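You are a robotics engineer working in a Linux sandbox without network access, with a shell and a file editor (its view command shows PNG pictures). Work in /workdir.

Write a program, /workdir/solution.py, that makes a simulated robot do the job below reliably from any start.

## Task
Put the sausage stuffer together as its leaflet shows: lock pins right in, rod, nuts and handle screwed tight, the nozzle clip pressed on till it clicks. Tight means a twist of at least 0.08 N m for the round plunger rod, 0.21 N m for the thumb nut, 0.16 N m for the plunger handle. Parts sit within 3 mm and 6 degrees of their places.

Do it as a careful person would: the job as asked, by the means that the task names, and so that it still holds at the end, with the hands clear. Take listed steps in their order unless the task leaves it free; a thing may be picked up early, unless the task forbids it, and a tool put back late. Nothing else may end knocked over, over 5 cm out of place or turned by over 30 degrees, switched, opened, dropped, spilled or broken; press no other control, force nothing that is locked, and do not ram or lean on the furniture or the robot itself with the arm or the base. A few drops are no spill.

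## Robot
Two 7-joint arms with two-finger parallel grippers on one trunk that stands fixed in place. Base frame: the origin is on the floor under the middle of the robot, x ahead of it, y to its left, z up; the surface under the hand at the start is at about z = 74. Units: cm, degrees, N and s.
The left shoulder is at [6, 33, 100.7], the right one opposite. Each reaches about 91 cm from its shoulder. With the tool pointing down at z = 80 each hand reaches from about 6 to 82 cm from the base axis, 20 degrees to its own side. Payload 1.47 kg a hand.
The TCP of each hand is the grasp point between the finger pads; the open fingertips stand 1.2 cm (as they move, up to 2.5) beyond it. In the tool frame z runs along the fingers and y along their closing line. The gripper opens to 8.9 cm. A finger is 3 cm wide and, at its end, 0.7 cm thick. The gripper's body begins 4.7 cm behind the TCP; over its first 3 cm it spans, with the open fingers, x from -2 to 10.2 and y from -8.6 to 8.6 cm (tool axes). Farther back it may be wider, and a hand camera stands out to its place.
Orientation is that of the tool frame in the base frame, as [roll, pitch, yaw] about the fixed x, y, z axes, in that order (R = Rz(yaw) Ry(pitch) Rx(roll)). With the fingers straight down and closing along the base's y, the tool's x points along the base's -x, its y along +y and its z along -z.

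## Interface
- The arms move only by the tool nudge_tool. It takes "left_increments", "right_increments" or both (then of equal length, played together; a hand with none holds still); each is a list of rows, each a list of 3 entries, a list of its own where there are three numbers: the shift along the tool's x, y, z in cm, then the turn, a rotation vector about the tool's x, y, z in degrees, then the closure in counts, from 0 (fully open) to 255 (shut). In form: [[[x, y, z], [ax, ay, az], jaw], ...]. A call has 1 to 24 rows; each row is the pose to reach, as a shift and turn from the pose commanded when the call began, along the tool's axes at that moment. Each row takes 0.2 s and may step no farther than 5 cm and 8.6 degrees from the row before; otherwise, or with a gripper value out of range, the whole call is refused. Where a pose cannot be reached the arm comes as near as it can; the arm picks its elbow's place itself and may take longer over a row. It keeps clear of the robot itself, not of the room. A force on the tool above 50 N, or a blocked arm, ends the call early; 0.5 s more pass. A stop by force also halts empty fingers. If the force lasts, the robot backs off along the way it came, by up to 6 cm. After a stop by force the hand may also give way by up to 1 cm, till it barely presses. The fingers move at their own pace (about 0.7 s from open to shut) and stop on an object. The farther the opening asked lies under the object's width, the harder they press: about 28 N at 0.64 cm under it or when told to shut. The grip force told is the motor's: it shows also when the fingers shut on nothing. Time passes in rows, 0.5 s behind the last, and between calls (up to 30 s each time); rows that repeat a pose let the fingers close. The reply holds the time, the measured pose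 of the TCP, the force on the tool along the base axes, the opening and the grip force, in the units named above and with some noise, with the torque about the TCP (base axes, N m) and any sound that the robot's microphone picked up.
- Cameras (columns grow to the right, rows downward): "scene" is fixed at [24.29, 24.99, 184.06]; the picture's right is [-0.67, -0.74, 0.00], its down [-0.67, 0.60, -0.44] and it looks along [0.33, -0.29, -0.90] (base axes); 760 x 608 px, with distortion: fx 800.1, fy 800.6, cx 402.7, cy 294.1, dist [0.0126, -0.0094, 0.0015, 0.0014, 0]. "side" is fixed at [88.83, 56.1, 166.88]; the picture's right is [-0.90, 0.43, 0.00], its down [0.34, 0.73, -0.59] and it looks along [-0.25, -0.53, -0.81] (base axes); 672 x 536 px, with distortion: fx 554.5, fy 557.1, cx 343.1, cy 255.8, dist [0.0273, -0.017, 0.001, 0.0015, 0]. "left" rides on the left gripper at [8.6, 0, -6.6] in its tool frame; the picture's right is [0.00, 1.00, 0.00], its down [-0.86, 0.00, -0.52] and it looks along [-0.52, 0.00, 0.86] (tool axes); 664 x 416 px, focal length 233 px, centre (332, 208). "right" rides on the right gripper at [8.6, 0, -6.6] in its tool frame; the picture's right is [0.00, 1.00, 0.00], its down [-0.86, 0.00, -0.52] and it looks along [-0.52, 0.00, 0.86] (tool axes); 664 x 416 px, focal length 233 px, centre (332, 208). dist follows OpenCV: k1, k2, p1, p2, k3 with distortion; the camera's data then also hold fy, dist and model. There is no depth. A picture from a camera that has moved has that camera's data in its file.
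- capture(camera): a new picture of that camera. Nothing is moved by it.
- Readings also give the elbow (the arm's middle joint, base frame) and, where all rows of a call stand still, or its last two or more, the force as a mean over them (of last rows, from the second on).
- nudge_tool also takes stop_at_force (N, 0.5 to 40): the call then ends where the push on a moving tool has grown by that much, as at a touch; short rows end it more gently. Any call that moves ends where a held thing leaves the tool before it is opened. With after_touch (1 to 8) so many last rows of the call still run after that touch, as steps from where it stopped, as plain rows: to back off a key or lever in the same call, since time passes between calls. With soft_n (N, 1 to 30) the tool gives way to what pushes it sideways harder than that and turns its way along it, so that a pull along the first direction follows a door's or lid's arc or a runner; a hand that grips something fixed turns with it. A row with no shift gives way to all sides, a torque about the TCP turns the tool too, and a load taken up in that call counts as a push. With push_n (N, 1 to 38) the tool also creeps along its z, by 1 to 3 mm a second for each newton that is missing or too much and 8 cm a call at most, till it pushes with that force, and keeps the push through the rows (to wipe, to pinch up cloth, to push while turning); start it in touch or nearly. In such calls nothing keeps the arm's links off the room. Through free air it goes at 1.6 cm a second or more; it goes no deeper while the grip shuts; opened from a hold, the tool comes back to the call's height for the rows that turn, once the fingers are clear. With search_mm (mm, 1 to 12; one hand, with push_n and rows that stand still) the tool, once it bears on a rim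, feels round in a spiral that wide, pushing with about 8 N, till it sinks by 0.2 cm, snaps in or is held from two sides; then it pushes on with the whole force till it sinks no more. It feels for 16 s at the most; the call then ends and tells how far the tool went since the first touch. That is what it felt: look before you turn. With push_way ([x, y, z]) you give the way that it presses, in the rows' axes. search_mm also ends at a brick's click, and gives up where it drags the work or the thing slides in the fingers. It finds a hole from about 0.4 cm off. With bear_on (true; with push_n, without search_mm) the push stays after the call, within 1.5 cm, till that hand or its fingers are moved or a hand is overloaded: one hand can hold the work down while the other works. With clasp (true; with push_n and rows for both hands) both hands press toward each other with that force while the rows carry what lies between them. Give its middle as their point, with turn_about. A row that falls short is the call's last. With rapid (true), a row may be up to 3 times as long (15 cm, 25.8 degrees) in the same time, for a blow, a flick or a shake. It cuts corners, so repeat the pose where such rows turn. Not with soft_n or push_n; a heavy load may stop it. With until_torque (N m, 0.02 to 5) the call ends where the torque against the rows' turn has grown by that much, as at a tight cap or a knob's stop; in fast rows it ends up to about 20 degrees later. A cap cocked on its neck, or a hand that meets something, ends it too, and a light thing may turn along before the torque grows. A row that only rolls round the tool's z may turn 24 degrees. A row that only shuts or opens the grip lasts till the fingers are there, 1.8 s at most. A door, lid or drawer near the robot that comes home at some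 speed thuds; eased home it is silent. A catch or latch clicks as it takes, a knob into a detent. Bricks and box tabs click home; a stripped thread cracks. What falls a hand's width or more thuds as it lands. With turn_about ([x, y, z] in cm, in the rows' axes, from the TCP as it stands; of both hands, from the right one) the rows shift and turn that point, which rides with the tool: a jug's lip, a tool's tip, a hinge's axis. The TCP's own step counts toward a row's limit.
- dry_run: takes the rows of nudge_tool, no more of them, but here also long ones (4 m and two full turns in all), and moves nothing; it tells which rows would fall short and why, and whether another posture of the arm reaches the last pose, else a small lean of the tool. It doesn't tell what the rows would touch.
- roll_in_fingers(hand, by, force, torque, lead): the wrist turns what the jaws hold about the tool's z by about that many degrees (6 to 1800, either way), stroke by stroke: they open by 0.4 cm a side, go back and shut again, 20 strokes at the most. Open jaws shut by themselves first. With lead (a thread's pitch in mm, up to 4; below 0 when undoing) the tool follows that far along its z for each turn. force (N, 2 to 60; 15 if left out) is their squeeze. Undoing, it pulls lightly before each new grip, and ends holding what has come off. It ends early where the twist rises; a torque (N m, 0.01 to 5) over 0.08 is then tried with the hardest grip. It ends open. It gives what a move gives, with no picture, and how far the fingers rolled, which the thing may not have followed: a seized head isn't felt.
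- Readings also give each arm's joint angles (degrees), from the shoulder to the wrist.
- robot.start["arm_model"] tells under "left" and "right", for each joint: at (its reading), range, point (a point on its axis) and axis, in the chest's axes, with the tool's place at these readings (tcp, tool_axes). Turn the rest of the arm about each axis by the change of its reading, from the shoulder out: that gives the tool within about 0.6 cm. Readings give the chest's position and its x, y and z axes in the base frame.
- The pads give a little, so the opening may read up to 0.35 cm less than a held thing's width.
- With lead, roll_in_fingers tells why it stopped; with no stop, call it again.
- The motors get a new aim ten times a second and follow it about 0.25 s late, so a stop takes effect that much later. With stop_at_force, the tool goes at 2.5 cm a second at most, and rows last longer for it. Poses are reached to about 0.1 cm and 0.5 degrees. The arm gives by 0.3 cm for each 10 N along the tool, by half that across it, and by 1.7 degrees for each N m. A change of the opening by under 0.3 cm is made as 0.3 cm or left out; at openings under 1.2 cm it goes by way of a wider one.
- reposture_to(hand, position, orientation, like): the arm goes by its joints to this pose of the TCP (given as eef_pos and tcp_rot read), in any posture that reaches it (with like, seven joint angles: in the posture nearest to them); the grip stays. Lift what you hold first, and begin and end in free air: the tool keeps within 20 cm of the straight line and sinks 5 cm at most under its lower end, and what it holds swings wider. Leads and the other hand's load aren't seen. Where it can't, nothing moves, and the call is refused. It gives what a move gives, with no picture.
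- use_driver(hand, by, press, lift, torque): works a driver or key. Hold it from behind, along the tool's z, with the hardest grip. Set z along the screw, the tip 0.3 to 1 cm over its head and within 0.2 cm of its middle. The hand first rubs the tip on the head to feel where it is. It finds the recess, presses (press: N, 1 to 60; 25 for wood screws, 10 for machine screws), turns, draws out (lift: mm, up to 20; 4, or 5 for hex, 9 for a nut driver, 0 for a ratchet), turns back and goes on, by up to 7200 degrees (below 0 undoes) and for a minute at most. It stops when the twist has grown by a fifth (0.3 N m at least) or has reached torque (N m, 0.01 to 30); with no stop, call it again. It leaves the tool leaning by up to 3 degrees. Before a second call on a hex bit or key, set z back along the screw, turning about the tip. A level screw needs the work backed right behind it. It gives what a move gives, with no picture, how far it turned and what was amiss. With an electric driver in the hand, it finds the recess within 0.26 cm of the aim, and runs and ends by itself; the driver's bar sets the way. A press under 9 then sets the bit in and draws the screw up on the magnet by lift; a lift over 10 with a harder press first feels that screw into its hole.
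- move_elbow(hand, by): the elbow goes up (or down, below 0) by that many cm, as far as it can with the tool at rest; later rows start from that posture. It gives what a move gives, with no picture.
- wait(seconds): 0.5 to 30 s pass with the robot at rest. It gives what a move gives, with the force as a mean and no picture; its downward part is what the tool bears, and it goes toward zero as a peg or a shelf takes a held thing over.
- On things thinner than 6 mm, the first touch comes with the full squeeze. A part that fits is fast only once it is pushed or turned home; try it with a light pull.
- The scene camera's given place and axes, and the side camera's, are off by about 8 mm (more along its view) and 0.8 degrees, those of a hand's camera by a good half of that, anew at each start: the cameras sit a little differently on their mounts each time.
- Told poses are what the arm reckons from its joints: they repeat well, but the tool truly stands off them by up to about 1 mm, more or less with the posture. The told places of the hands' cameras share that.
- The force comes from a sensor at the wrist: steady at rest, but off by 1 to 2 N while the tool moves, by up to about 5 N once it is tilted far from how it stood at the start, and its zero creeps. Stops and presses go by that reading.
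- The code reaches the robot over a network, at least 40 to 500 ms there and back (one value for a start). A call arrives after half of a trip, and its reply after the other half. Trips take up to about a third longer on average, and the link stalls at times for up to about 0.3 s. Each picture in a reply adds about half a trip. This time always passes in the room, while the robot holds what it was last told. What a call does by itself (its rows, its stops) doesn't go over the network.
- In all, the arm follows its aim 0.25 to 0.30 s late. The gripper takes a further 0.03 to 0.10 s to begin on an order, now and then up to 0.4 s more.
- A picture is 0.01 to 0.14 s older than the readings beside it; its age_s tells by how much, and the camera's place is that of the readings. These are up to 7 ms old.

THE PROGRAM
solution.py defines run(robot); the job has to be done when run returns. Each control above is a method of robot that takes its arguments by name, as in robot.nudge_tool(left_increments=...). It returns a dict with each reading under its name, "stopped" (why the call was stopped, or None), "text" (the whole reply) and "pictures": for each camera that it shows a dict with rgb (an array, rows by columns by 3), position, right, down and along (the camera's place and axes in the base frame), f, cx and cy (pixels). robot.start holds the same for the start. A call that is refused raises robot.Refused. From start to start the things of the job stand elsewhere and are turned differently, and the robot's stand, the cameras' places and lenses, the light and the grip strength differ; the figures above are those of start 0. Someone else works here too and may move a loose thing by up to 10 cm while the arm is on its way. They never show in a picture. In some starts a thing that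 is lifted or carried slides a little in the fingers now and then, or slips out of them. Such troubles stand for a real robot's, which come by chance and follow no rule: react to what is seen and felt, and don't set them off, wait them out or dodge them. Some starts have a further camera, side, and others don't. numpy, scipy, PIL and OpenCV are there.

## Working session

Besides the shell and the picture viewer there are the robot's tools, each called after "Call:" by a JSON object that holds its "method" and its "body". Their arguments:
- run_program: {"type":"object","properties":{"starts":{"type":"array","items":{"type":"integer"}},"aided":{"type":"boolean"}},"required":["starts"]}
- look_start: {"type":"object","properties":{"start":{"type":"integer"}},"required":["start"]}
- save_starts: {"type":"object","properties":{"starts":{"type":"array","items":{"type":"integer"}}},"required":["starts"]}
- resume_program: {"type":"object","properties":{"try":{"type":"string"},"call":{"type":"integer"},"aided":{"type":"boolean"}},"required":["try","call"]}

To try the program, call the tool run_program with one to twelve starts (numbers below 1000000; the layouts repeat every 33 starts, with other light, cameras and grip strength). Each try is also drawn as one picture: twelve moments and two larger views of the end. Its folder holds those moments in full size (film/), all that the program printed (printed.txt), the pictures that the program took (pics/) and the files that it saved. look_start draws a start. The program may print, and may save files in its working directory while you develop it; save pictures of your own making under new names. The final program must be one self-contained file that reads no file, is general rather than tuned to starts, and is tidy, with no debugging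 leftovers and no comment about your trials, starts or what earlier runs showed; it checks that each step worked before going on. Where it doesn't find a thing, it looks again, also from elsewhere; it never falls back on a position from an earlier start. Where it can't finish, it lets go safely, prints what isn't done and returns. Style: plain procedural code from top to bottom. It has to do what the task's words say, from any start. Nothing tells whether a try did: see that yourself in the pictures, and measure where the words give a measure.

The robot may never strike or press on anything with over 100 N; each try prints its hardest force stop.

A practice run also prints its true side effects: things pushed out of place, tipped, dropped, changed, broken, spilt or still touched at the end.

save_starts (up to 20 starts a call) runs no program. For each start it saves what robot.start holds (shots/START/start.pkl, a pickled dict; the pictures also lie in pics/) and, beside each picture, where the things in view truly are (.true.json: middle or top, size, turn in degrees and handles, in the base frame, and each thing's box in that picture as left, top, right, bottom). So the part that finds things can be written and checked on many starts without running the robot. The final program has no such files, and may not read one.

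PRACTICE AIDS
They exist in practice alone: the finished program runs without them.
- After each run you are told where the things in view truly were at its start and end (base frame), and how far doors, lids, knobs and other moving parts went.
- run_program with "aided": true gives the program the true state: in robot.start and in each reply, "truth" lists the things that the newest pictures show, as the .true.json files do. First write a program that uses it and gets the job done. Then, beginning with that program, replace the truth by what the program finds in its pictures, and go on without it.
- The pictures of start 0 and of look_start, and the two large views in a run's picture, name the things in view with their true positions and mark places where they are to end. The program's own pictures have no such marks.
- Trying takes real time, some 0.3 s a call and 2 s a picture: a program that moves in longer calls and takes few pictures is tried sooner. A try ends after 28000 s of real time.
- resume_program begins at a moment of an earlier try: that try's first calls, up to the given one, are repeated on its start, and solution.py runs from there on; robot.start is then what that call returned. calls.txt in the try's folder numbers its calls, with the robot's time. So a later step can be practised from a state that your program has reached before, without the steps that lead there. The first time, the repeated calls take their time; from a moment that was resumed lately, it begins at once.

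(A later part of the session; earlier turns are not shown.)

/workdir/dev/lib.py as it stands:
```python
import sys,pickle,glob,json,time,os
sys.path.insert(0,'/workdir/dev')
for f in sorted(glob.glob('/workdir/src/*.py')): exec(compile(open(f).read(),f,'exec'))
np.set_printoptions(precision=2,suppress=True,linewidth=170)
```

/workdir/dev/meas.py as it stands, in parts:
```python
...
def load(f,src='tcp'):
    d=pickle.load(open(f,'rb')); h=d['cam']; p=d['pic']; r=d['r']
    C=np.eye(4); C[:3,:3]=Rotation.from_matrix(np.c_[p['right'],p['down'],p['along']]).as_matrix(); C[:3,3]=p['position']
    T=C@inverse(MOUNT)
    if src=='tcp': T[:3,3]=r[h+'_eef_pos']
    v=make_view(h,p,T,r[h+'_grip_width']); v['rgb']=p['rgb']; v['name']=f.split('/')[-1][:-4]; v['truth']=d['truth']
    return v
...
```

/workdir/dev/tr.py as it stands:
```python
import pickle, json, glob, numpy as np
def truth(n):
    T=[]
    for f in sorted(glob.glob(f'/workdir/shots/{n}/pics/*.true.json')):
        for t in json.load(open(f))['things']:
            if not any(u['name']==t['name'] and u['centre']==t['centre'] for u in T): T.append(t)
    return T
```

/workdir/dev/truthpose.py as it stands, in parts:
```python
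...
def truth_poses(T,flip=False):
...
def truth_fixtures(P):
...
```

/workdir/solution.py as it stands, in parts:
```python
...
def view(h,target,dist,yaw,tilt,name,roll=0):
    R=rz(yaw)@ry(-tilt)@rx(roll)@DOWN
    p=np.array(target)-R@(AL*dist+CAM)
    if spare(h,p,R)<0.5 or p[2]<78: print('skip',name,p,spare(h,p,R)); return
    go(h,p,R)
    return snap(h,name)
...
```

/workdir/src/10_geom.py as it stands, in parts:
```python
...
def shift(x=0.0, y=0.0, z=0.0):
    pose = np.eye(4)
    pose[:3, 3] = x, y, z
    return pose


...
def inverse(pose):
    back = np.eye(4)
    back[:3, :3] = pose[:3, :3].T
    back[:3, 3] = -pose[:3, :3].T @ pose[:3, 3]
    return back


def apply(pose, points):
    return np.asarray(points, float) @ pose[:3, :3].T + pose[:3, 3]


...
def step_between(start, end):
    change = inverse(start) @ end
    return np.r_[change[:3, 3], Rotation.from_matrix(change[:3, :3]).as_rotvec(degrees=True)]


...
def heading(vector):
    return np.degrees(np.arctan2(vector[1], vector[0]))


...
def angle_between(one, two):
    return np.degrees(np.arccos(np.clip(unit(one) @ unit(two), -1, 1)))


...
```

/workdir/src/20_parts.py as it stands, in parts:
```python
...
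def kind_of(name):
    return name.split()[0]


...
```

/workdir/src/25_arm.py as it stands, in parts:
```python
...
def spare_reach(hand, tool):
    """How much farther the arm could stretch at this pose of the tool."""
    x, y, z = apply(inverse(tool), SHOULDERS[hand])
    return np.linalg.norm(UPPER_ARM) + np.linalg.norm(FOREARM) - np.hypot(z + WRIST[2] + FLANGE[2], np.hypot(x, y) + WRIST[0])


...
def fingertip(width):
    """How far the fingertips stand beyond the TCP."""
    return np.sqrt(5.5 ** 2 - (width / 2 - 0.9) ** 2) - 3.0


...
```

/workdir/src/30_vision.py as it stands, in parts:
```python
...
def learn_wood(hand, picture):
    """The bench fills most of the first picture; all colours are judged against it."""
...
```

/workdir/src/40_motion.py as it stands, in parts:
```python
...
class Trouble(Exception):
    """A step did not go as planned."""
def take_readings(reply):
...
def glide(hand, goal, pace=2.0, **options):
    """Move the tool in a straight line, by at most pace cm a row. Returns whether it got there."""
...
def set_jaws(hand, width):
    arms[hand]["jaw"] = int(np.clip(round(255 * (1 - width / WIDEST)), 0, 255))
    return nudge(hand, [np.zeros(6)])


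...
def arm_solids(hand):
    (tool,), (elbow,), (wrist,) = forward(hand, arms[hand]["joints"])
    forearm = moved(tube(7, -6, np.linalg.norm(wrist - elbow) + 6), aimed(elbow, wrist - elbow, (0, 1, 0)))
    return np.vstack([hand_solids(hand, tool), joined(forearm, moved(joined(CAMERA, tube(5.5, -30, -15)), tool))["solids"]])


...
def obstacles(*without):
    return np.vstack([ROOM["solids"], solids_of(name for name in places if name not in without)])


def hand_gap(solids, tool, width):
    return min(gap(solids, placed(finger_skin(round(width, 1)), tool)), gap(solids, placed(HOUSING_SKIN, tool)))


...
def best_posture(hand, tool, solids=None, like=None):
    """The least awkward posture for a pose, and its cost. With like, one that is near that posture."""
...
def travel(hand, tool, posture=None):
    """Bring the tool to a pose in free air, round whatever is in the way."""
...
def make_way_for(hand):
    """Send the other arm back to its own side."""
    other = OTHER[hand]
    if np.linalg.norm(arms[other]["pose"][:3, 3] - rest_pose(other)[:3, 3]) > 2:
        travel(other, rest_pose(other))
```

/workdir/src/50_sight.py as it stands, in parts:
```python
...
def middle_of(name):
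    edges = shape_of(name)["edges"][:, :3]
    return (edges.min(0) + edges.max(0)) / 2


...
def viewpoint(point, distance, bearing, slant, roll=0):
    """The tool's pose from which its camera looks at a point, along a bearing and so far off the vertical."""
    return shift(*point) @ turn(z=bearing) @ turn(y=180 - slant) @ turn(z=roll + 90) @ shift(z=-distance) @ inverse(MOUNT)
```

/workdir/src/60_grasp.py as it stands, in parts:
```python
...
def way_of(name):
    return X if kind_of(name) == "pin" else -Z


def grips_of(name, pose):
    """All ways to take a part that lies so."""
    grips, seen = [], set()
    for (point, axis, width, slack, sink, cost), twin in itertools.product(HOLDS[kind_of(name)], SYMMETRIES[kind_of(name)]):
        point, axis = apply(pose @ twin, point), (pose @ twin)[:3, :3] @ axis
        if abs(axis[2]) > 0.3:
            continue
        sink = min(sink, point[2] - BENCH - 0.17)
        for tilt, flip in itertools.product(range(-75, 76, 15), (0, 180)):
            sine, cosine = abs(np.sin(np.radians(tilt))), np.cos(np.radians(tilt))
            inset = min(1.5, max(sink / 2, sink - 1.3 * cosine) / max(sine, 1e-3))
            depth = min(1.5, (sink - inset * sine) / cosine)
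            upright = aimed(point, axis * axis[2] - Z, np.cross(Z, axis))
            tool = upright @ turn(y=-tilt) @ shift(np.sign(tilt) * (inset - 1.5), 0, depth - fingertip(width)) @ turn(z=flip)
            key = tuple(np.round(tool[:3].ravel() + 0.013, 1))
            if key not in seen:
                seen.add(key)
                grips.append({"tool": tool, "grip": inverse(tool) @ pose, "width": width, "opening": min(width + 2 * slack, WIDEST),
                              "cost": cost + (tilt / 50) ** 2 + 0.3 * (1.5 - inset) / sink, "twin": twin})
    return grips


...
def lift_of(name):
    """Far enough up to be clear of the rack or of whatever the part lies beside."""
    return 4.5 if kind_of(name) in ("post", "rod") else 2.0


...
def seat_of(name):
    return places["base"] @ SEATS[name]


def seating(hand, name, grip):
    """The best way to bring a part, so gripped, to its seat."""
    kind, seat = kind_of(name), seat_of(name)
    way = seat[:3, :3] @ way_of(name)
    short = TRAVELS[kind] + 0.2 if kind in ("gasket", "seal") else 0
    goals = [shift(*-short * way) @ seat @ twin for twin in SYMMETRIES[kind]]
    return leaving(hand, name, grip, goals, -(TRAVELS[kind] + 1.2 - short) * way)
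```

View /workdir/tmp/a.png

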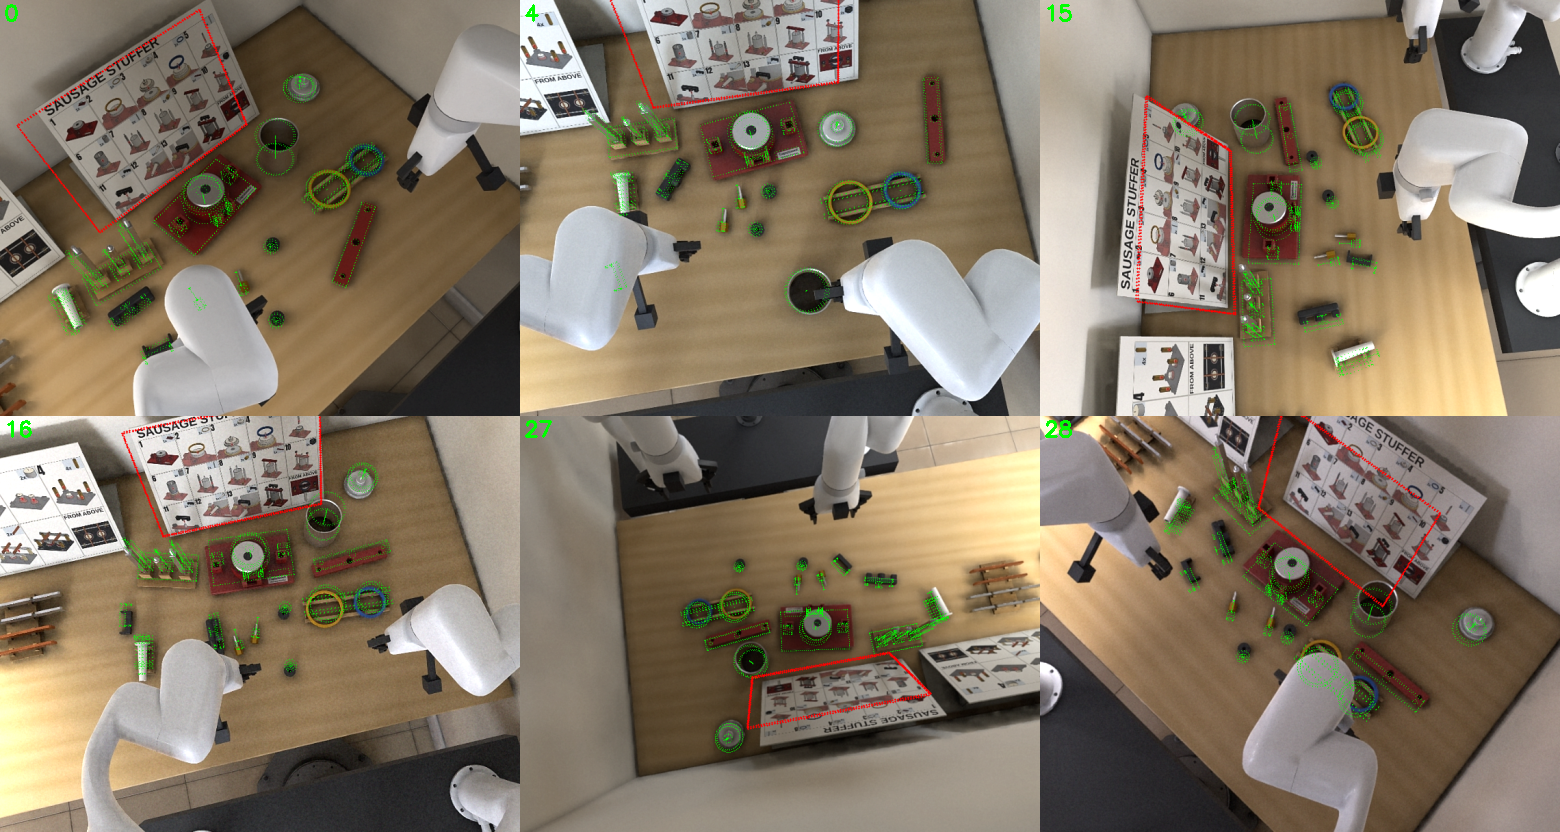

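```bash
cd /workdir; df -h . | tail -1; ls runs/004_start2/pics | head -8; head -12 runs/004_start2/calls.txt | cut -c1-200; cat > src/70_handling.py <<'EOF'


# ---------------------------------------------------------------- taking and putting

def settle():
    order("wait", seconds=0.5)


def grasp(name, grip):
    """Go to a part, look at it once more, and close the fingers on it."""
    hand = grip["hand"]
    make_way_for(hand)
    set_jaws(hand, grip["opening"])
    travel(hand, grip["tool"] @ shift(z=-STANDOFF), grip["posture"])
    pose, share, _ = refit(name, [look(hand)])
    if share < 0.4:
        raise Trouble(f"the {name} is not where it was")
    places[name] = pose
    tool = pose @ inverse(grip["grip"])
    glide(hand, tool @ shift(z=1 - STANDOFF))
    if not glide(hand, tool, 0.5, stop_at_force=8):
        glide(hand, tool @ shift(z=-STANDOFF))
        raise Trouble(f"the fingers met something on their way to the {name}")
    set_jaws(hand, 0)
    if not -0.5 < arms[hand]["width"] - grip["width"] < 0.4:
        set_jaws(hand, grip["opening"])
        glide(hand, tool @ shift(z=-STANDOFF))
        raise Trouble(f"the fingers did not close on the {name} as they should")


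def take(name, grip):
    """Pick a part up and see how it lies in the fingers."""
    hand = grip["hand"]
    grasp(name, grip)
    offset = (inverse(arms[hand]["pose"]) @ places.pop(name))[:3, 3] - grip["grip"][:3, 3]
    held[hand] = name, shift(offset[0], 0, offset[2]) @ grip["grip"]
    glide(hand, shift(z=lift_of(name)) @ arms[hand]["aim"], 0.8)
    check_grip(look(hand))


def check_grip(view):
    hand = view["hand"]
    name = held[hand][0]
    grip, share, _ = refit_held(view)
    if share < 0.3:
        raise Trouble(f"the {name} is not seen in the fingers")
    held[hand] = name, grip


def let_go(hand, room=0.5):
    """Open the fingers and draw them back."""
    name, grip = held.pop(hand)
    places[name] = arms[hand]["pose"] @ grip
    set_jaws(hand, arms[hand]["width"] + 2 * room + 0.2)
    glide(hand, arms[hand]["aim"] @ shift(z=-STANDOFF), 0.8)


def calibration_views(hand):
    """Pictures of the base from several sides."""
    make_way_for(hand)
    point, views = apply(places["base"], (-1, 0, 4)), []
    ahead = heading(point - SHOULDERS[hand])
    for bearing, roll, slants in ((ahead, 0, range(30, 70, 5)), (ahead, 180, range(-10, 40, 5)), (ahead * 2.5, 0, range(55, 80, 5))):
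        solids = np.vstack([obstacles(), arm_solids(OTHER[hand])])
        for slant, distance in itertools.product(slants, (21, 25)):
            tool = viewpoint(point, distance, bearing, slant, roll)
            if spare_reach(hand, tool) > 1.5 and hand_gap(solids, tool, WIDEST) > 3 and best_posture(hand, tool, solids)[0] is not None:
                travel(hand, tool)
                views.append(look(hand))
                break
    return views
EOF
cat > dev/hooks.py <<'EOF'


# ================= development hooks (never in the final file)
import time as _time, pickle as _pickle, sys as _sys, traceback as _tb, os as _os
np.set_printoptions(precision=2, suppress=True, linewidth=200)
_L = {'f': None, 'calls': 0, 'pics': 0, 't': 0, 'truth': None, 'last': None}
def log(*a):
    if _L['f'] is None: _L['f'] = open('log.txt', 'w', buffering=1)
    print(f"[{_L['calls']} {_L['t']:.0f}s]", *a, file=_L['f'])
def say(*a): log('##', *a)
def _state(): return {'places': dict(places), 'held': dict(held), 'fitted': list(fitted), 'mounts': dict(mounts), 'wood': dict(wood_tints), 'arms': {h: dict(a) for h, a in arms.items()}, 'calls': _L['calls'], 'extra': {k: v for k, v in link.items() if k != 'robot'}}
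def checkpoint(tag):
    log('CHECKPOINT', tag); _pickle.dump(_state(), open(f"cp_{tag.replace(' ', '_')}.pkl", 'wb'))
def restore(robot, s):
    link['robot'] = robot; link.update(s.get('extra', {}))
    places.update(s['places']); held.update(s['held']); fitted.extend(s['fitted']); mounts.update(s['mounts']); wood_tints.update(s['wood']); arms.update(s['arms']); _L['calls'] = s['calls']
def _p(T): return ' '.join(f'{v:.2f}' for v in T[:3, 3]) + ' | ' + ' '.join(f'{v:.1f}' for v in Rotation.from_matrix(T[:3, :3]).as_euler('xyz', degrees=True))
def _v(v, d=2): return ' '.join(f'{x:.{d}f}' for x in v)
_order = order
def order(control, **kw):
    try: r = _order(control, **kw)
    except Exception as e:
        _L['calls'] += 1; log('REFUSED', control, e); raise
    _L['calls'] += 1; _L['t'] = r['t']; _L['last'] = r
    hands = [h for h in HANDS if kw.get('hand') == h or h + '_increments' in kw] or [_L.get('hand', 'left')]
    _L['hand'] = hands[0]
    extra = [f'{k}: {r[k]}' for k in r if not k.startswith(('left_', 'right_', 'chest', 'left joints', 'right joints')) and k not in ('t', 'text', 'truth', 'pictures', 'stopped', 'hardest press of base, trunk or arm so far')]
    opts = {k: v for k, v in kw.items() if not k.endswith('_increments') and k not in ('hand', 'position', 'orientation', 'like')}
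    for h in hands:
        a = arms[h]; rows = kw.get(h + '_increments')
        log(control[:5], h[0], (f'{len(rows)}r j{rows[-1][2]}' if rows else ''), opts or '', _p(a['pose']), 'F', _v(a['force'], 1), 'T', _v(a['torque']), 'w', a['width'], a['squeeze'], 'q', _v(a['joints'], 0), 'ey', round(r[h + '_elbow'][1]),
            ('dq %.0f' % abs(a['joints'] - kw['like']).max() if 'like' in kw else ''), ('STOP ' + r['stopped']) if r['stopped'] else '', extra or '')
    return r
_view_from = view_from
def view_from(hand, picture):
    v = _view_from(hand, picture); _L['pics'] += 1; v['id'] = f"v{_L['calls']:04d}"
    cv2.imwrite(f"{v['id']}{hand[0]}.png", picture['rgb'][:, :, ::-1])
    _pickle.dump({'hand': hand, 'tool': v['tool'], 'width': v['width'], 'robot': v['robot'], 'pic': {k: x for k, x in picture.items() if k != 'rgb'}, 'state': _state(), 'truth': _L['truth']}, open(f"{v['id']}{hand[0]}.pkl", 'wb'))
    return v
def look(hand):
    r = link['robot'].capture(camera=hand); _L['calls'] += 1; _L['truth'] = r.get('truth')
    log('look', hand)
    return view_from(hand, r['pictures'][hand])
def truth_of(*words):
    return [(t['name'], t['centre'], t['yaw'], t['tilt'], t['foot_top_z']) for t in _L['truth'] or [] if any(w in t['name'] for w in words)]
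_refit = refit
def refit(name, views, *a, **k):
    pose, share, count = _refit(name, views, *a, **k)
    log('refit', name, _p(pose), 'moved', _v(apply(pose, middle_of(name)) - apply(places[name], middle_of(name))), f'share {share:.2f} n {count}')
    return pose, share, count
_refit_held = refit_held
def refit_held(view, *a, **k):
    pose, share, count = _refit_held(view, *a, **k); name, g = held[view['hand']]
    c = shift(z=fingertip(view['width']) - 0.8)
    log('held', name, 'change', _v(step_between(c, pose @ inverse(g) @ c)), f'share {share:.2f} n {count}')
    return pose, share, count
_calibrate = calibrate
def calibrate(views):
    s = _calibrate(views); log('calibrated', round(s, 2), len(views), *[h + ' ' + _v(step_between(MOUNT, mounts[h])) for h in HANDS], 'base', _p(places['base'])); return s
_choose_grip = choose_grip
def choose_grip(name, *a, **k):
    t = _time.process_time(); g = _choose_grip(name, *a, **k)
    log('grip', name, None if g is None else (g['hand'], _p(g['tool']), round(g['total'], 2)), f'cpu {_time.process_time() - t:.1f}'); return g
EOF
cat > dev/build.py <<'EOF'
import sys,glob,base64,pickle
# usage: build.py final | build.py dev [exp.py] [checkpoint.pkl]
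src=''.join(open(f).read() for f in sorted(glob.glob('/workdir/src/*.py')))
if sys.argv[1]=='dev':
    src+=open('/workdir/dev/hooks.py').read()+'\n'+open('/workdir/dev/truthpose.py').read()
    for a in sys.argv[2:]:
        if a.endswith('.pkl'):
            raw=open(a,'rb').read(); src+=f"\nimport base64\nSTATE=_pickle.loads(base64.b64decode({base64.b64encode(raw)!r}))\n"; print('resume at call',pickle.loads(raw)['calls'])
        else: src+='\n'+open(a).read()
    src+='''
_run=run
def run(robot):
    t=_time.time()
    try: _run(robot)
    except BaseException: log(_tb.format_exc()); print(_tb.format_exc()[-700:])
    log('END real',round(_time.time()-t),'cpu',round(_time.process_time()))
'''
open('/workdir/solution.py','w').write(src); compile(src,'s','exec'); print(len(src.splitlines()),'lines')
EOF
cat > dev/common.py <<'EOF'
def begin_aided(robot):
    link['robot']=robot; take_readings(robot.start); _L['truth']=robot.start['truth']
    for h in HANDS: learn_wood(h,robot.start['pictures'][h])
    P=truth_poses(robot.start['truth']); places.update(P); places.update(truth_fixtures(P))
    views=calibration_views('left')+calibration_views('right')
    calibrate(views)
    Q=truth_poses(robot.start['truth'],True)
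    for n in ('handle','clip'):
        a=refit(n,views); places[n]=Q[n]; b=refit(n,views); places[n]=max(a,b,key=lambda r:r[1])[0]
    checkpoint('cal')
def fetch(name,hands=HANDS):
    g=choose_grip(name,lambda h,g: seating(h,name,g)[0],hands)
    take(name,g); hand=g['hand']
    cost,goal,posture=seating(hand,name,dict(g,grip=held[hand][1]))
    return hand,goal,posture
def aim_over(hand,name,goal,posture,target,up,rel=None):
    """hover so that the part is `up` short of goal, look, correct; returns the corrected goal"""
    way=places['base'][:3,:3]@way_of(name)
    rel=inverse(places[target])@goal
    travel(hand,shift(*-(up+0.8)*way)@goal@inverse(held[hand][1]),posture)
    for k in range(2):
        glide(hand,shift(*-up*way)@goal@inverse(held[hand][1]),0.5)
        v=look(hand); check_grip(v)
        places[target]=refit(target,[v],(0.15,0.15,0.04,0,0,0.5))[0]
        goal=places[target]@rel
        log('err',_v(step_between(shift(*-up*way)@goal,arms[hand]['pose']@held[hand][1])),truth_of(kind_of(name)))
    return goal,way
def report(hand,*names):
    v=look(hand)
    for n in names:
        pose,share,count=refit(n,[v],(0.3,0.3,0.5,3,3,0)); places[n]=pose
        log('REPORT',n,'off seat',_v(step_between(seat_of(n),pose)[:3]),'tilt',round(angle_between(pose[:3,2],Z),1),truth_of(kind_of(n),'base'))
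EOF
cat > dev/exp1.py <<'EOF'
def run(robot):
    begin_aided(robot)
    for name,target in (('gasket','base'),('piston','base'),('seal','piston')):
        hand,goal,posture=fetch(name)
        checkpoint(name+'_held')
        goal,way=aim_over(hand,name,goal,posture,target,0.5)
        checkpoint(name+'_over')
        glide(hand,shift(z=-0.6)@goal@inverse(held[hand][1]),0.15,stop_at_force=3)
        look(hand)
        let_go(hand,0.3)
        places[name]=seat_of(name)@shift(z=0.3)
        report(hand,name)
        checkpoint(name+'_done')
EOF
python3 dev/build.py dev dev/common.py dev/exp1.py
cat > tmp/t4.py <<'EOF'
exec(open('/workdir/dev/lib.py').read())
exec(open('/workdir/dev/truthpose.py').read())
from tr import truth
for n in (8,):
    s=pickle.load(open(f'shots/{n}/start.pkl','rb')); take_readings(s)
    P=truth_poses(truth(n)); places.clear(); places.update(P); places.update(truth_fixtures(P))
    for name in SEATS:
        t=time.time(); g=choose_grip(name,lambda h,g: seating(h,name,g)[0])
        if g:
            c,goal,q=seating(g['hand'],name,g); T=goal@inverse(g['grip'])
            print(name,g['hand'],round(g['total'],1),'pick z',g['tool'][:3,2],'x',g['tool'][:3,0],g['posture'].round(),'place z',T[:3,2],'x',T[:3,0],q.round(),round(time.time()-t,1))
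        else: print(name,None,round(time.time()-t,1))
        places[name]=seat_of(name)
EOF
python3 tmp/t4.py
```

```text
/dev/vda        252G  1.9G   80G   3% /
000_left.json
000_left.png
000_right.json
000_right.png
000_scene.json
000_scene.png
000_side.json
000_side.png
1 1.1 s nudge_tool
2 1.9 s nudge_tool
3 2.0 s capture
4 3.2 s nudge_tool
5 3.3 s capture
6 4.6 s nudge_tool
7 4.6 s capture
8 5.7 s nudge_tool
9 5.7 s capture
10 6.8 s nudge_tool
11 6.9 s capture
12 8.3 s nudge_tool
1210 lines
gasket right 4.3 pick z [-0.26 -0.   -0.97] x [ 0.97  0.02 -0.26] [  8.  18.   1. 127.   2.  51.   6.] place z [-0.23  0.12 -0.97] x [ 0.85 -0.45 -0.26] [18. 47.  6. 68.  8. 75. 48.] 3.2
piston right 0.3 pick z [ 0.26  0.01 -0.97] x [0.97 0.03 0.26] [-4. 50.  1. 77.  1. 38. -6.] place z [ 0.18  0.19 -0.97] x [0.66 0.71 0.26] [ 24.  34.   4.  92.   5.  40. -24.] 0.2
seal right 3.8 pick z [-0.26 -0.   -0.97] x [ 0.97  0.02 -0.26] [ -6.  18.   1. 127.  -2.  51.  -4.] place z [-0.23  0.12 -0.97] x [ 0.85 -0.45 -0.26] [20. 48.  3. 63.  9. 79. 48.] 1.6
rod left 2.0 pick z [ 0.71 -0.02 -0.71] x [ 0.71 -0.02  0.71] [ 32.  32. -19. 115.  17.  -9.  -0.] place z [ 0.62 -0.33 -0.71] x [ 0.62 -0.33  0.71] [ 29.  19.   1. 114. -17.   3.  18.] 0.8
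barrel right 2.3 pick z [ 0.7   0.12 -0.71] x [-0.7  -0.12 -0.71] [  3.  38.  15. 112.  32. -18. 146.] place z [ 0.6   0.37 -0.71] x [-0.6  -0.37 -0.71] [  16.   28.    5.  114.  -44.   -9. -146.] 0.9
post 1 left 0.6 pick z [ 0.  0. -1.] x [0.03 1.   0.  ] [ 8. 48. -2. 62.  2. 70. 94.] place z [ 0.  0. -1.] x [-0.03  1.    0.  ] [ 22.  39.   4.  77.  -3.  65. 118.] 0.1
post 2 left 1.5 pick z [ 0.26 -0.01 -0.97] x [ 0.97 -0.03  0.26] [14. 37.  2. 82. -7. 47. 18.] place z [ 0.26  0.01 -0.97] x [0.97 0.03 0.26] [ 38.  49.   2.  59. -13.  61.  46.] 0.2
pin 1 None 0.2
pin 2 None 0.2
crossbar right 0.5 pick z [ 0.01  0.26 -0.97] x [-0.05 -0.96 -0.26] [ -2.  34.   4. 105.  19.  41.  80.] place z [-0.01  0.26 -0.97] x [ 0.03 -0.97 -0.26] [ 20.  36.   6.  72.  11.  67. 108.] 0.1
nut 1 left 0.8 pick z [-0.26 -0.03 -0.97] x [-0.96 -0.1   0.26] [  28.   38.   14.   97.    3.   56. -136.] place z [ 0.19 -0.18 -0.97] x [ 0.71 -0.66  0.26] [ 19.  23.   5.  92.   4.  52. -22.] 1.2
nut 2 right 0.7 pick z [ 0.23  0.11 -0.97] x [0.87 0.42 0.26] [ 22.  16.   3. 140.  -2.   9.   0.] place z [ 0.18  0.19 -0.97] x [0.66 0.71 0.26] [ 18.  21.   2.  93.   8.  52. -32.] 0.9
handle left 1.2 pick z [ 0.06 -0.25 -0.97] x [-0.23  0.94 -0.26] [  4.  35.   3. 105.  21.  37.  94.] place z [ 0.97 -0.22 -0.  ] x [0.22 0.97 0.  ] [ 29.  41.  12. 120.  26. -75.  74.] 0.2
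nozzle left 0.5 pick z [ 0.21 -0.15 -0.97] x [-0.79  0.55 -0.26] [ -6.  15.   3. 135.  26.  19. 118.] place z [ 0.26  0.01 -0.97] x [-0.97 -0.03 -0.26] [  25.   32.   13.  106.  -30.   34. -118.] 0.1
clip left 2.3 pick z [-0.2  -0.46 -0.87] x [ 0.34  0.8  -0.5 ] [  7.  12.   0. 141.  43.  45.  38.] place z [ 0.87  0.03 -0.5 ] x [0.5  0.02 0.87] [ 32.  58.  29. 101.  63. -67. -38.] 0.1
```

```bash
cd /workdir; sed -i 's|"cost": cost + (tilt / 50) \*\* 2 + 0.3|"cost": cost + (tilt / (50 if sink > 0.45 else 8)) ** 2 + 0.3|' src/60_grasp.py; python3 dev/build.py dev dev/common.py dev/exp1.py
```

```text
1210 lines
```

Call:
{"method": "run_program", "body": {"starts": [8], "aided": true}}

```text
start 8: the program ran to its end; ended at 100 s after 79 calls; force stops 0; side effects: none; picture: runs/006_start8/film.png
truly, at the start (base frame, cm): stuffer base middle [64.7, -1.8, 77.7], turned -88.0 degrees; yellow gasket middle [46.8, -21.9, 75.5], turned -89.0 degrees; white piston middle [77.7, -36.5, 76.3], turned 137.0 degrees; blue seal middle [47.0, -33.4, 75.6], turned -89.0 degrees; steel barrel middle [72.5, -21.4, 79.0], turned -95.0 degrees; square post middle [73.2, 25.0, 84.3], turned -92.0 degrees; lock pin middle [51.5, 10.1, 74.8], turned -97.0 degrees; square post middle [72.9, 15.0, 84.3], turned -92.0 degrees; lock pin middle [50.0, 2.2, 74.8], turned -73.0 degrees; red crossbar middle [62.6, -26.7, 74.7], turned -93.0 degrees; white nozzle middle [54.0, 35.0, 76.8], turned -125.0 degrees; thumb nut middle [45.6, -4.8, 74.9], turned 36.0 degrees; thumb nut middle [49.8, -12.8, 74.9], turned -94.0 degrees; round plunger rod middle [73.0, 20.0, 81.1], turned -92.0 degrees; plunger handle middle [64.7, 18.5, 75.1], turned -76.0 degrees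; nozzle clip middle [40.8, 20.2, 74.7], turned -23.0 degrees
truly, at the end (base frame, cm): stuffer base middle [64.7, -1.8, 77.7], turned -88.0 degrees; yellow gasket middle [64.7, -1.9, 80.3], turned -150.0 degrees; white piston middle [65.0, -1.9, 83.7], turned -178.0 degrees; blue seal middle [65.3, -1.4, 83.4], turned 159.0 degrees; steel barrel middle [72.5, -21.4, 79.0], turned -95.0 degrees; square post middle [73.2, 25.0, 84.3], turned -92.0 degrees; lock pin middle [51.5, 10.1, 74.8], turned -97.0 degrees; square post middle [72.9, 15.0, 84.3], turned -92.0 degrees; lock pin middle [50.0, 2.2, 74.8], turned -73.0 degrees; red crossbar middle [62.6, -26.7, 74.7], turned -93.0 degrees; white nozzle middle [54.0, 35.0, 76.8], turned -125.0 degrees; thumb nut middle [45.6, -4.8, 74.9], turned 36.0 degrees; thumb nut middle [49.8, -12.8, 74.9], turned -94.0 degrees; round plunger rod middle [73.0, 20.0, 81.1], turned -92.0 degrees; plunger handle middle [64.7, 18.5, 75.1], turned -76.0 degrees; nozzle clip middle [40.8, 20.2, 74.7], turned -23.0 degrees
solution.py:1166: UserWarning: Gimbal lock detected. Setting third angle to zero since it is not possible to uniquely determine all angles.
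  a=refit(n,views); places[n]=Q[n]; b=refit(n,views); places[n]=max(a,b,key=lambda r:r[1])[0]
```

```bash
cd /workdir; cut -c1-230 runs/006_start8/log.txt; tail -3 runs/006_start8/calls.txt
```

```text
[1 2s] repos r   55.43 -29.47 120.96 | 179.9 0.2 179.9 F -0.2 -0.2 -0.1 T 0.02 -0.03 -0.01 w 8.88 0.1 q 135 -32 -93 58 -35 115 -155 ey -40 dq 2  
[2 4s] repos r   35.21 -36.26 136.80 | 173.0 -8.4 92.7 F 0.1 -0.1 0.4 T 0.00 0.02 0.01 w 8.88 0.1 q 71 -20 -49 52 -12 131 -78 ey -41 dq 0  
[3 7s] repos r   33.96 -31.34 123.99 | -179.9 0.0 0.0 F 0.1 -0.2 -0.3 T 0.03 0.01 0.00 w 8.88 0.1 q 0 -27 2 96 1 111 2 ey -33 dq 0  
[4 8s] repos r   34.01 -31.34 104.03 | -179.9 0.1 0.2 F 0.1 0.1 -0.3 T -0.01 0.01 0.00 w 8.88 0.0 q 1 -40 2 139 1 81 2 ey -33 dq 0  
[5 10s] repos l   62.00 -0.76 89.41 | 179.9 -1.1 148.9 F 0.4 -0.3 0.5 T 0.04 0.05 0.00 w 8.88 0.1 q 5 50 45 67 -34 76 -164 ey 27 dq 0  
[6 10s] look left
[7 15s] repos l   62.00 -0.80 89.46 | -179.9 -21.1 -31.2 F 0.2 -0.3 -0.1 T 0.03 0.02 0.01 w 8.88 0.1 q 26 26 6 102 -5 31 3 ey 25 dq 2  
[8 15s] look left
[9 18s] repos l   62.25 4.67 87.47 | 179.7 23.9 102.2 F -0.2 -0.3 -0.1 T 0.04 -0.02 0.01 w 8.88 0.1 q 16 28 6 100 26 41 106 ey 27 dq 0  
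[10 18s] look left
[11 21s] repos l   33.99 31.35 103.94 | 179.8 -0.1 0.0 F 0.2 -0.3 0.1 T 0.05 0.03 0.00 w 8.88 0.0 q 1 -40 2 139 1 80 2 ey 33 dq 0  
[12 25s] repos r   61.95 -2.74 89.47 | 179.8 -1.1 -151.4 F 0.2 -0.2 -0.2 T 0.04 0.03 0.00 w 8.88 0.0 q 1 45 42 75 -30 72 -165 ey -29 dq 1  
[13 25s] look right
[14 29s] repos r   61.94 -2.81 89.40 | 180.0 -21.2 28.5 F -0.3 0.1 0.6 T -0.03 0.00 -0.02 w 8.88 0.1 q 23 23 6 107 -4 29 3 ey -26 dq 2  
[15 29s] look right
[16 32s] repos r   61.53 -8.11 87.48 | -180.0 23.8 -109.0 F -0.3 0.9 0.1 T -0.13 -0.03 -0.04 w 8.88 0.1 q 16 23 4 107 28 38 108 ey -28 dq 1  
[17 32s] look right
[17 32s] calibrated 0.76 6 left 0.35 0.01 -0.12 -0.12 0.07 0.44 right 0.14 -0.77 -0.58 0.23 -0.41 0.49 base 64.59 -1.84 73.93 | -0.0 0.0 1.7
[17 32s] refit handle 63.36 18.04 75.10 | -14.9 90.0 0.0 moved -0.02 -0.10 -0.00 share 0.38 n 557
[17 32s] refit handle 66.35 18.77 75.10 | 13.4 -90.0 0.0 moved 0.32 -0.04 -0.00 share 0.58 n 513
[17 32s] refit clip 40.77 20.33 74.70 | -66.8 90.0 0.0 moved -0.03 0.15 -0.00 share 0.41 n 268
[17 32s] refit clip 40.88 20.32 74.70 | 66.2 -90.0 0.0 moved 0.07 0.11 -0.00 share 0.54 n 256
[17 32s] CHECKPOINT cal
[17 32s] grip gasket ('right', '51.06 -21.83 77.63 | 180.0 0.0 91.0', np.float64(4.42)) cpu 0.9
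[18 35s] nudge r 1r j188  61.53 -8.08 87.50 | -180.0 23.8 -109.0 F -0.3 0.9 0.2 T -0.13 -0.03 -0.03 w 2.35 0.2 q 16 23 4 107 28 38 108 ey -28   
[19 39s] repos r   51.01 -21.85 82.61 | 180.0 -0.1 90.9 F -0.1 -0.5 -0.2 T 0.08 -0.01 0.00 w 2.35 0.1 q 6 11 8 129 -2 40 -75 ey -31 dq 3  
[20 39s] look right
[20 39s] refit gasket 46.91 -21.86 75.20 | 0.0 0.0 1.0 moved 0.11 0.04 -0.01 share 0.72 n 241
[21 40s] nudge r 1r j188  51.12 -21.73 81.61 | 180.0 -0.1 90.9 F 0.1 -0.1 0.0 T 0.02 0.01 0.00 w 2.35 0.1 q 6 13 8 129 -3 39 -75 ey -31   
[22 42s] nudge r 8r j188 {'stop_at_force': 8} 51.21 -21.77 77.70 | 180.0 -0.1 90.9 F 0.1 -0.3 2.2 T 0.03 0.10 0.00 w 2.35 0.4 q 6 18 7 130 -4 33 -74 ey -31   
[23 43s] nudge r 1r j255  51.19 -21.78 77.58 | 180.0 -0.1 90.8 F 0.3 -0.1 0.1 T 0.02 0.04 0.00 w 0.88 28.3 q 6 18 7 130 -4 33 -74 ey -31   
[24 45s] nudge r 3r j255  51.17 -21.81 79.60 | 180.0 -0.1 90.9 F -0.2 -0.3 -0.4 T 0.04 -0.03 -0.01 w 0.88 27.9 q 6 15 8 129 -3 36 -75 ey -31   
[25 45s] look right
[25 45s] held gasket change 0.06 0.02 0.10 1.06 -0.43 0.12 share 0.78 n 212
[25 45s] CHECKPOINT gasket_held
[26 46s] repos r   61.16 -14.01 89.70 | 180.0 -0.2 61.1 F 0.1 -0.3 -0.6 T 0.05 0.01 0.00 w 0.88 27.8 q 15 25 5 95 -2 60 -41 ey -28 dq 2  
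[27 48s] repos r   66.77 -5.39 85.30 | 178.6 -0.3 31.9 F 0.0 -0.4 -0.3 T 0.05 0.00 0.00 w 0.88 27.9 q 25 46 0 70 -2 64 -6 ey -23 dq 1  
[28 49s] nudge r 2r j255  66.78 -5.46 84.46 | 178.6 -0.3 31.9 F 0.1 -0.6 -0.1 T 0.08 0.01 0.00 w 0.88 27.7 q 25 46 0 70 -2 63 -6 ey -23   
[29 49s] look right
[29 49s] held gasket change -0.00 0.02 0.04 0.77 0.22 0.04 share 0.84 n 214
[29 49s] refit base 64.71 -1.89 73.89 | -0.0 0.0 1.6 moved 0.12 -0.05 -0.04 share 0.70 n 488
[29 49s] err -0.05 -0.09 -0.02 0.15 0.45 0.18 [('yellow gasket', [64.6, -1.8, 82.4], -150.0, 0, [82.0, 82.7])]
[30 50s] nudge r 1r j255  66.87 -5.43 84.51 | 178.3 0.0 32.0 F 0.0 -0.4 -0.2 T 0.06 0.01 0.00 w 0.88 27.8 q 25 47 0 69 -2 64 -6 ey -22   
[31 50s] look right
[31 50s] held gasket change -0.00 0.00 0.03 0.25 0.00 -0.00 share 0.85 n 214
[31 50s] refit base 64.69 -1.85 73.91 | -0.0 0.0 1.5 moved -0.03 0.04 0.02 share 0.68 n 483
[31 50s] err 0.02 -0.01 -0.02 -0.15 0.40 0.30 [('yellow gasket', [64.7, -1.9, 82.4], -150.0, 0, [82.0, 82.7])]
[31 50s] CHECKPOINT gasket_over
[32 52s] nudge r 8r j255 {'stop_at_force': 3} 66.87 -5.41 83.96 | 177.9 -0.2 31.9 F 0.1 -0.6 0.8 T 0.07 0.03 0.00 w 0.88 27.7 q 25 47 0 70 -2 63 -6 ey -22  STOP stopped in row 7 (right hand): the force on the tool changed by as mu
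[33 52s] look right
[34 53s] nudge r 1r j207  66.87 -5.42 84.00 | 177.9 -0.2 32.0 F 0.2 -1.0 1.1 T 0.08 0.01 0.00 w 1.68 0.1 q 25 47 0 70 -2 63 -6 ey -22   
[35 55s] nudge r 7r j207  66.68 -5.28 88.97 | 177.9 -0.2 32.0 F -0.1 -0.5 -0.3 T 0.07 -0.01 0.00 w 1.68 0.1 q 25 44 0 66 -2 69 -6 ey -23   
[36 55s] look right
[36 55s] refit gasket 64.78 -1.89 79.88 | -0.2 3.1 1.5 moved 0.11 -0.05 -0.33 share 0.69 n 138
[36 55s] REPORT gasket off seat 0.09 -0.05 -0.03 tilt 3.1 [('stuffer base', [64.7, -1.8, 77.7], -88.0, 0, [74.0, 81.4]), ('yellow gasket', [64.7, -1.9, 80.3], -150.0, 0, [80.0, 80.6])]
[36 55s] CHECKPOINT gasket_done
[36 55s] grip piston ('right', '77.47 -36.51 78.75 | 180.0 -15.0 2.0', np.float64(0.32)) cpu 0.1
[37 56s] nudge r 1r j129  66.70 -5.29 88.98 | 177.9 -0.2 32.0 F -0.1 -0.6 -0.1 T 0.09 -0.02 -0.01 w 4.41 0.0 q 25 44 0 66 -2 69 -6 ey -23   
[38 57s] repos r   66.63 -5.26 94.88 | 177.9 -0.2 31.9 F -0.1 -0.6 -0.4 T 0.09 0.00 0.00 w 4.41 0.1 q 25 43 0 59 -2 78 -6 ey -23 dq 1  
[39 58s] repos r   73.67 -19.87 100.05 | 179.3 -7.5 17.4 F 0.0 -0.6 0.5 T 0.06 0.01 0.01 w 4.41 0.2 q 10 41 1 54 -1 77 -6 ey -29 dq 1  
[40 60s] repos r   76.16 -36.58 89.58 | -179.7 -14.8 2.1 F 0.0 -0.5 0.5 T 0.06 0.02 0.01 w 4.41 0.0 q -4 39 0 78 2 48 -7 ey -34 dq 1  
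[41 62s] repos r   76.24 -36.55 83.71 | 180.0 -15.1 2.0 F 0.0 -0.6 0.5 T 0.09 0.03 0.02 w 4.41 0.0 q -3 43 0 81 2 41 -6 ey -34 dq 1  
[42 62s] look right
[42 62s] refit piston 77.72 -36.57 74.00 | 0.0 0.0 -133.0 moved 0.02 -0.08 -0.00 share 0.82 n 234
[43 63s] nudge r 1r j129  76.49 -36.61 82.60 | 180.0 -15.1 2.0 F -0.3 -0.7 0.8 T 0.10 -0.01 0.02 w 4.41 0.0 q -4 45 0 80 2 40 -6 ey -34   
[44 66s] nudge r 8r j129 {'stop_at_force': 8} 77.53 -36.54 78.77 | 180.0 -15.1 2.0 F 0.0 -0.5 0.8 T 0.08 0.03 0.01 w 4.41 0.1 q -3 50 0 77 2 38 -6 ey -34   
[45 66s] nudge r 1r j255  77.55 -36.58 78.84 | 180.0 -15.2 2.0 F 0.6 -0.1 2.6 T 0.05 -0.02 0.00 w 2.39 27.4 q -3 50 0 77 2 38 -6 ey -34   
[46 68s] nudge r 3r j255  77.46 -36.59 80.73 | 180.0 -15.1 2.0 F -0.2 -0.8 -0.7 T 0.11 0.00 0.02 w 2.39 27.6 q -3 48 0 77 2 40 -6 ey -34   
[47 68s] look right
[47 68s] held piston change 0.08 0.03 0.06 -0.01 -0.06 -0.14 share 0.74 n 206
[47 68s] CHECKPOINT piston_held
[48 69s] repos r   77.40 -36.60 92.70 | 180.0 -15.1 2.0 F -0.2 -0.7 -0.8 T 0.10 -0.01 0.02 w 2.39 27.7 q -3 40 0 70 2 54 -6 ey -34 dq 0  
[49 70s] repos r   64.45 -2.05 99.48 | -179.9 -15.2 46.4 F 0.2 -0.6 -0.8 T 0.05 0.02 0.01 w 2.39 28.2 q 24 26 3 82 5 58 -22 ey -26 dq 1  
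[50 71s] repos r   64.55 -1.99 87.51 | -179.9 -15.2 46.3 F 0.0 0.4 -1.5 T -0.06 -0.01 -0.02 w 2.39 27.7 q 24 33 4 92 5 41 -23 ey -25 dq 2  
[51 72s] nudge r 2r j255  64.42 -1.97 86.68 | -179.9 -15.2 46.3 F -0.3 0.2 -0.9 T -0.04 -0.03 -0.02 w 2.39 27.9 q 24 33 4 93 5 40 -23 ey -24   
[52 72s] look right
[52 72s] held piston change 0.02 0.00 -0.04 -0.03 0.46 -0.05 share 0.69 n 208
[52 72s] refit base 64.72 -1.83 73.91 | -0.0 0.0 1.6 moved 0.04 0.02 0.00 share 0.83 n 414
[52 72s] err -0.05 -0.08 0.03 0.46 0.47 -0.15 [('white piston', [64.6, -1.8, 84.1], -179.0, 0, [81.8, 86.5])]
[53 73s] nudge r 1r j255  64.56 -1.98 86.67 | 179.8 -14.7 46.3 F -0.4 0.0 -0.7 T -0.01 -0.04 -0.02 w 2.39 27.9 q 24 34 3 92 5 41 -23 ey -24   
[54 73s] look right
[54 73s] held piston change 0.00 0.00 -0.01 0.01 0.00 0.01 share 0.69 n 208
[54 73s] refit base 64.74 -1.82 73.91 | -0.0 0.0 1.7 moved 0.02 0.02 0.00 share 0.83 n 422
[54 73s] err 0.02 0.03 0.02 0.30 -0.07 -0.31 [('white piston', [64.7, -1.8, 84.1], -179.0, 0, [81.8, 86.5])]
[54 73s] CHECKPOINT piston_over
[55 75s] nudge r 8r j255 {'stop_at_force': 3} 64.59 -1.96 86.27 | 179.9 -14.8 46.3 F -0.4 -0.2 0.2 T 0.02 -0.03 -0.01 w 2.39 27.9 q 24 34 3 92 5 40 -23 ey -24  STOP stopped in row 5 (right hand): the force on the tool changed by a
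[56 75s] look right
[57 76s] nudge r 1r j163  64.51 -1.94 86.26 | -179.7 -14.5 46.2 F -0.2 0.0 0.5 T -0.01 -0.01 -0.01 w 3.19 0.0 q 24 34 4 92 5 41 -23 ey -24   
[58 78s] nudge r 7r j163  63.65 -2.89 91.07 | -179.7 -14.5 46.2 F -0.2 0.3 0.1 T -0.05 -0.02 -0.02 w 3.19 0.0 q 23 28 4 92 5 46 -23 ey -25   
[59 78s] look right
[59 78s] refit piston 64.81 -1.82 81.44 | -0.9 -0.2 1.7 moved 0.06 0.02 -0.17 share 0.80 n 229
[59 78s] REPORT piston off seat 0.07 -0.01 0.13 tilt 0.9 [('stuffer base', [64.7, -1.8, 77.7], -88.0, 0, [74.0, 81.4]), ('white piston', [64.7, -1.8, 83.7], -178.0, 0, [81.4, 86.0])]
[59 78s] CHECKPOINT piston_done
[59 78s] grip seal ('right', '46.95 -36.89 77.99 | 180.0 15.0 1.0', np.float64(7.64)) cpu 0.5
[60 80s] nudge r 1r j194  63.68 -2.89 91.11 | -179.7 -14.6 46.2 F -0.2 0.4 0.2 T -0.07 -0.02 -0.02 w 2.12 0.0 q 23 28 4 92 5 46 -23 ey -25   
[61 81s] repos r   48.23 -36.94 82.90 | -179.7 14.8 1.0 F -0.1 -0.3 -0.8 T 0.03 0.03 -0.01 w 2.12 0.1 q -6 14 2 122 -2 59 -5 ey -34 dq 1  
[62 81s] look right
[62 81s] refit seal 47.02 -33.49 75.20 | -0.0 -0.0 1.0 moved 0.02 -0.09 -0.01 share 0.93 n 218
[63 82s] nudge r 1r j194  48.01 -36.94 81.89 | -179.8 15.1 1.1 F 0.0 -0.3 -1.2 T 0.03 0.05 -0.02 w 2.12 0.1 q -6 15 2 123 -2 58 -4 ey -34   
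[64 84s] nudge r 8r j194 {'stop_at_force': 8} 46.95 -36.98 77.97 | -179.8 15.1 1.1 F 0.0 0.0 -1.0 T 0.00 0.04 -0.01 w 2.12 0.1 q -6 18 1 126 -2 51 -4 ey -34   
[65 86s] nudge r 1r j255  46.97 -36.96 78.00 | -179.8 15.1 1.1 F 0.1 0.1 -0.7 T -0.01 0.03 -0.01 w 0.88 27.7 q -6 18 1 126 -2 51 -4 ey -34   
[66 87s] nudge r 3r j255  46.96 -37.00 79.97 | -179.8 15.1 1.2 F -0.2 -0.3 -1.2 T 0.05 0.02 -0.03 w 0.88 28.2 q -6 15 1 126 -2 54 -4 ey -34   
[67 87s] look right
[67 87s] held seal change -0.10 0.00 -0.01 -0.15 -2.37 0.06 share 0.44 n 182
[67 87s] CHECKPOINT seal_held
[68 88s] repos r   46.95 -37.02 85.99 | -179.8 15.1 1.2 F -0.3 -0.2 -1.3 T 0.03 0.01 -0.02 w 0.88 27.9 q -13 9 8 123 -3 63 -4 ey -34 dq 1  
[69 92s] repos r   61.72 -0.05 93.37 | -179.9 12.7 -118.0 F -0.5 0.0 -0.3 T -0.01 -0.07 -0.02 w 0.88 27.7 q 27 28 2 88 7 54 143 ey -24 dq 2  
[70 93s] repos r   61.77 -0.03 87.51 | -179.9 12.8 -117.9 F -0.4 0.4 -0.3 T -0.05 -0.06 -0.03 w 0.88 27.8 q 27 32 2 92 8 46 142 ey -24 dq 0  
[71 94s] nudge r 2r j255  61.70 -0.03 86.57 | -179.9 12.7 -118.4 F -0.3 0.4 0.1 T -0.06 -0.04 -0.02 w 0.88 28.4 q 27 32 2 92 8 45 142 ey -24   
[72 94s] look right
[72 94s] held seal change 0.19 0.04 0.03 0.23 -1.26 0.32 share 0.37 n 178
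[72 94s] refit piston 64.82 -1.73 81.44 | -0.9 -0.2 1.7 moved 0.01 0.09 0.00 share 0.36 n 175
[72 94s] err 0.22 -0.05 -0.14 0.11 1.39 -0.52 [('blue seal', [64.9, -1.4, 84.2], 159.0, 3, [83.6, 84.8])]
[73 95s] nudge r 1r j255  61.88 0.18 86.76 | 179.8 11.3 -118.0 F -0.3 0.1 -0.2 T -0.01 -0.05 -0.02 w 0.88 27.9 q 28 34 2 90 7 47 142 ey -23   
[74 95s] look right
[74 95s] held seal change -0.01 0.03 0.00 0.24 0.26 0.12 share 0.38 n 181
[74 95s] refit piston 64.89 -1.72 81.45 | -0.9 -0.2 1.7 moved 0.07 0.02 0.01 share 0.40 n 176
[74 95s] err 0.05 -0.09 0.04 0.04 -0.27 -0.23 [('blue seal', [65.1, -1.2, 84.3], 159.0, 4, [83.6, 85.0])]
[74 95s] CHECKPOINT seal_over
[75 97s] nudge r 8r j255 {'stop_at_force': 3} 61.91 0.20 86.14 | 179.8 11.3 -118.0 F 0.0 0.3 0.4 T -0.02 -0.04 -0.01 w 0.88 28.0 q 28 34 2 90 7 47 142 ey -23  STOP stopped in row 7 (right hand): the force on the tool changed by as
[76 97s] look right
[77 98s] nudge r 1r j207  61.91 0.20 86.17 | 179.8 11.4 -118.0 F -0.3 0.1 0.6 T 0.00 -0.04 -0.01 w 1.68 0.0 q 28 34 2 90 7 47 142 ey -23   
[78 100s] nudge r 7r j207  61.44 -0.70 91.02 | 179.8 11.4 -118.0 F -0.1 0.4 0.2 T -0.06 -0.02 -0.02 w 1.68 0.0 q 27 29 1 90 7 52 142 ey -24   
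[79 100s] look right
[79 100s] refit seal 64.55 -2.04 82.77 | 3.5 -0.3 1.7 moved -0.20 -0.25 0.34 share 0.42 n 180
[79 100s] REPORT seal off seat -0.20 -0.22 0.64 tilt 3.5 [('stuffer base', [64.7, -1.8, 77.7], -88.0, 0, [74.0, 81.4]), ('blue seal', [65.3, -1.4, 83.4], 159.0, 11, [82.2, 84.7])]
[79 100s] CHECKPOINT seal_done
[79 100s] END real 150 cpu 5
77 98.0 s nudge_tool
78 100.0 s nudge_tool
79 100.0 s capture
```

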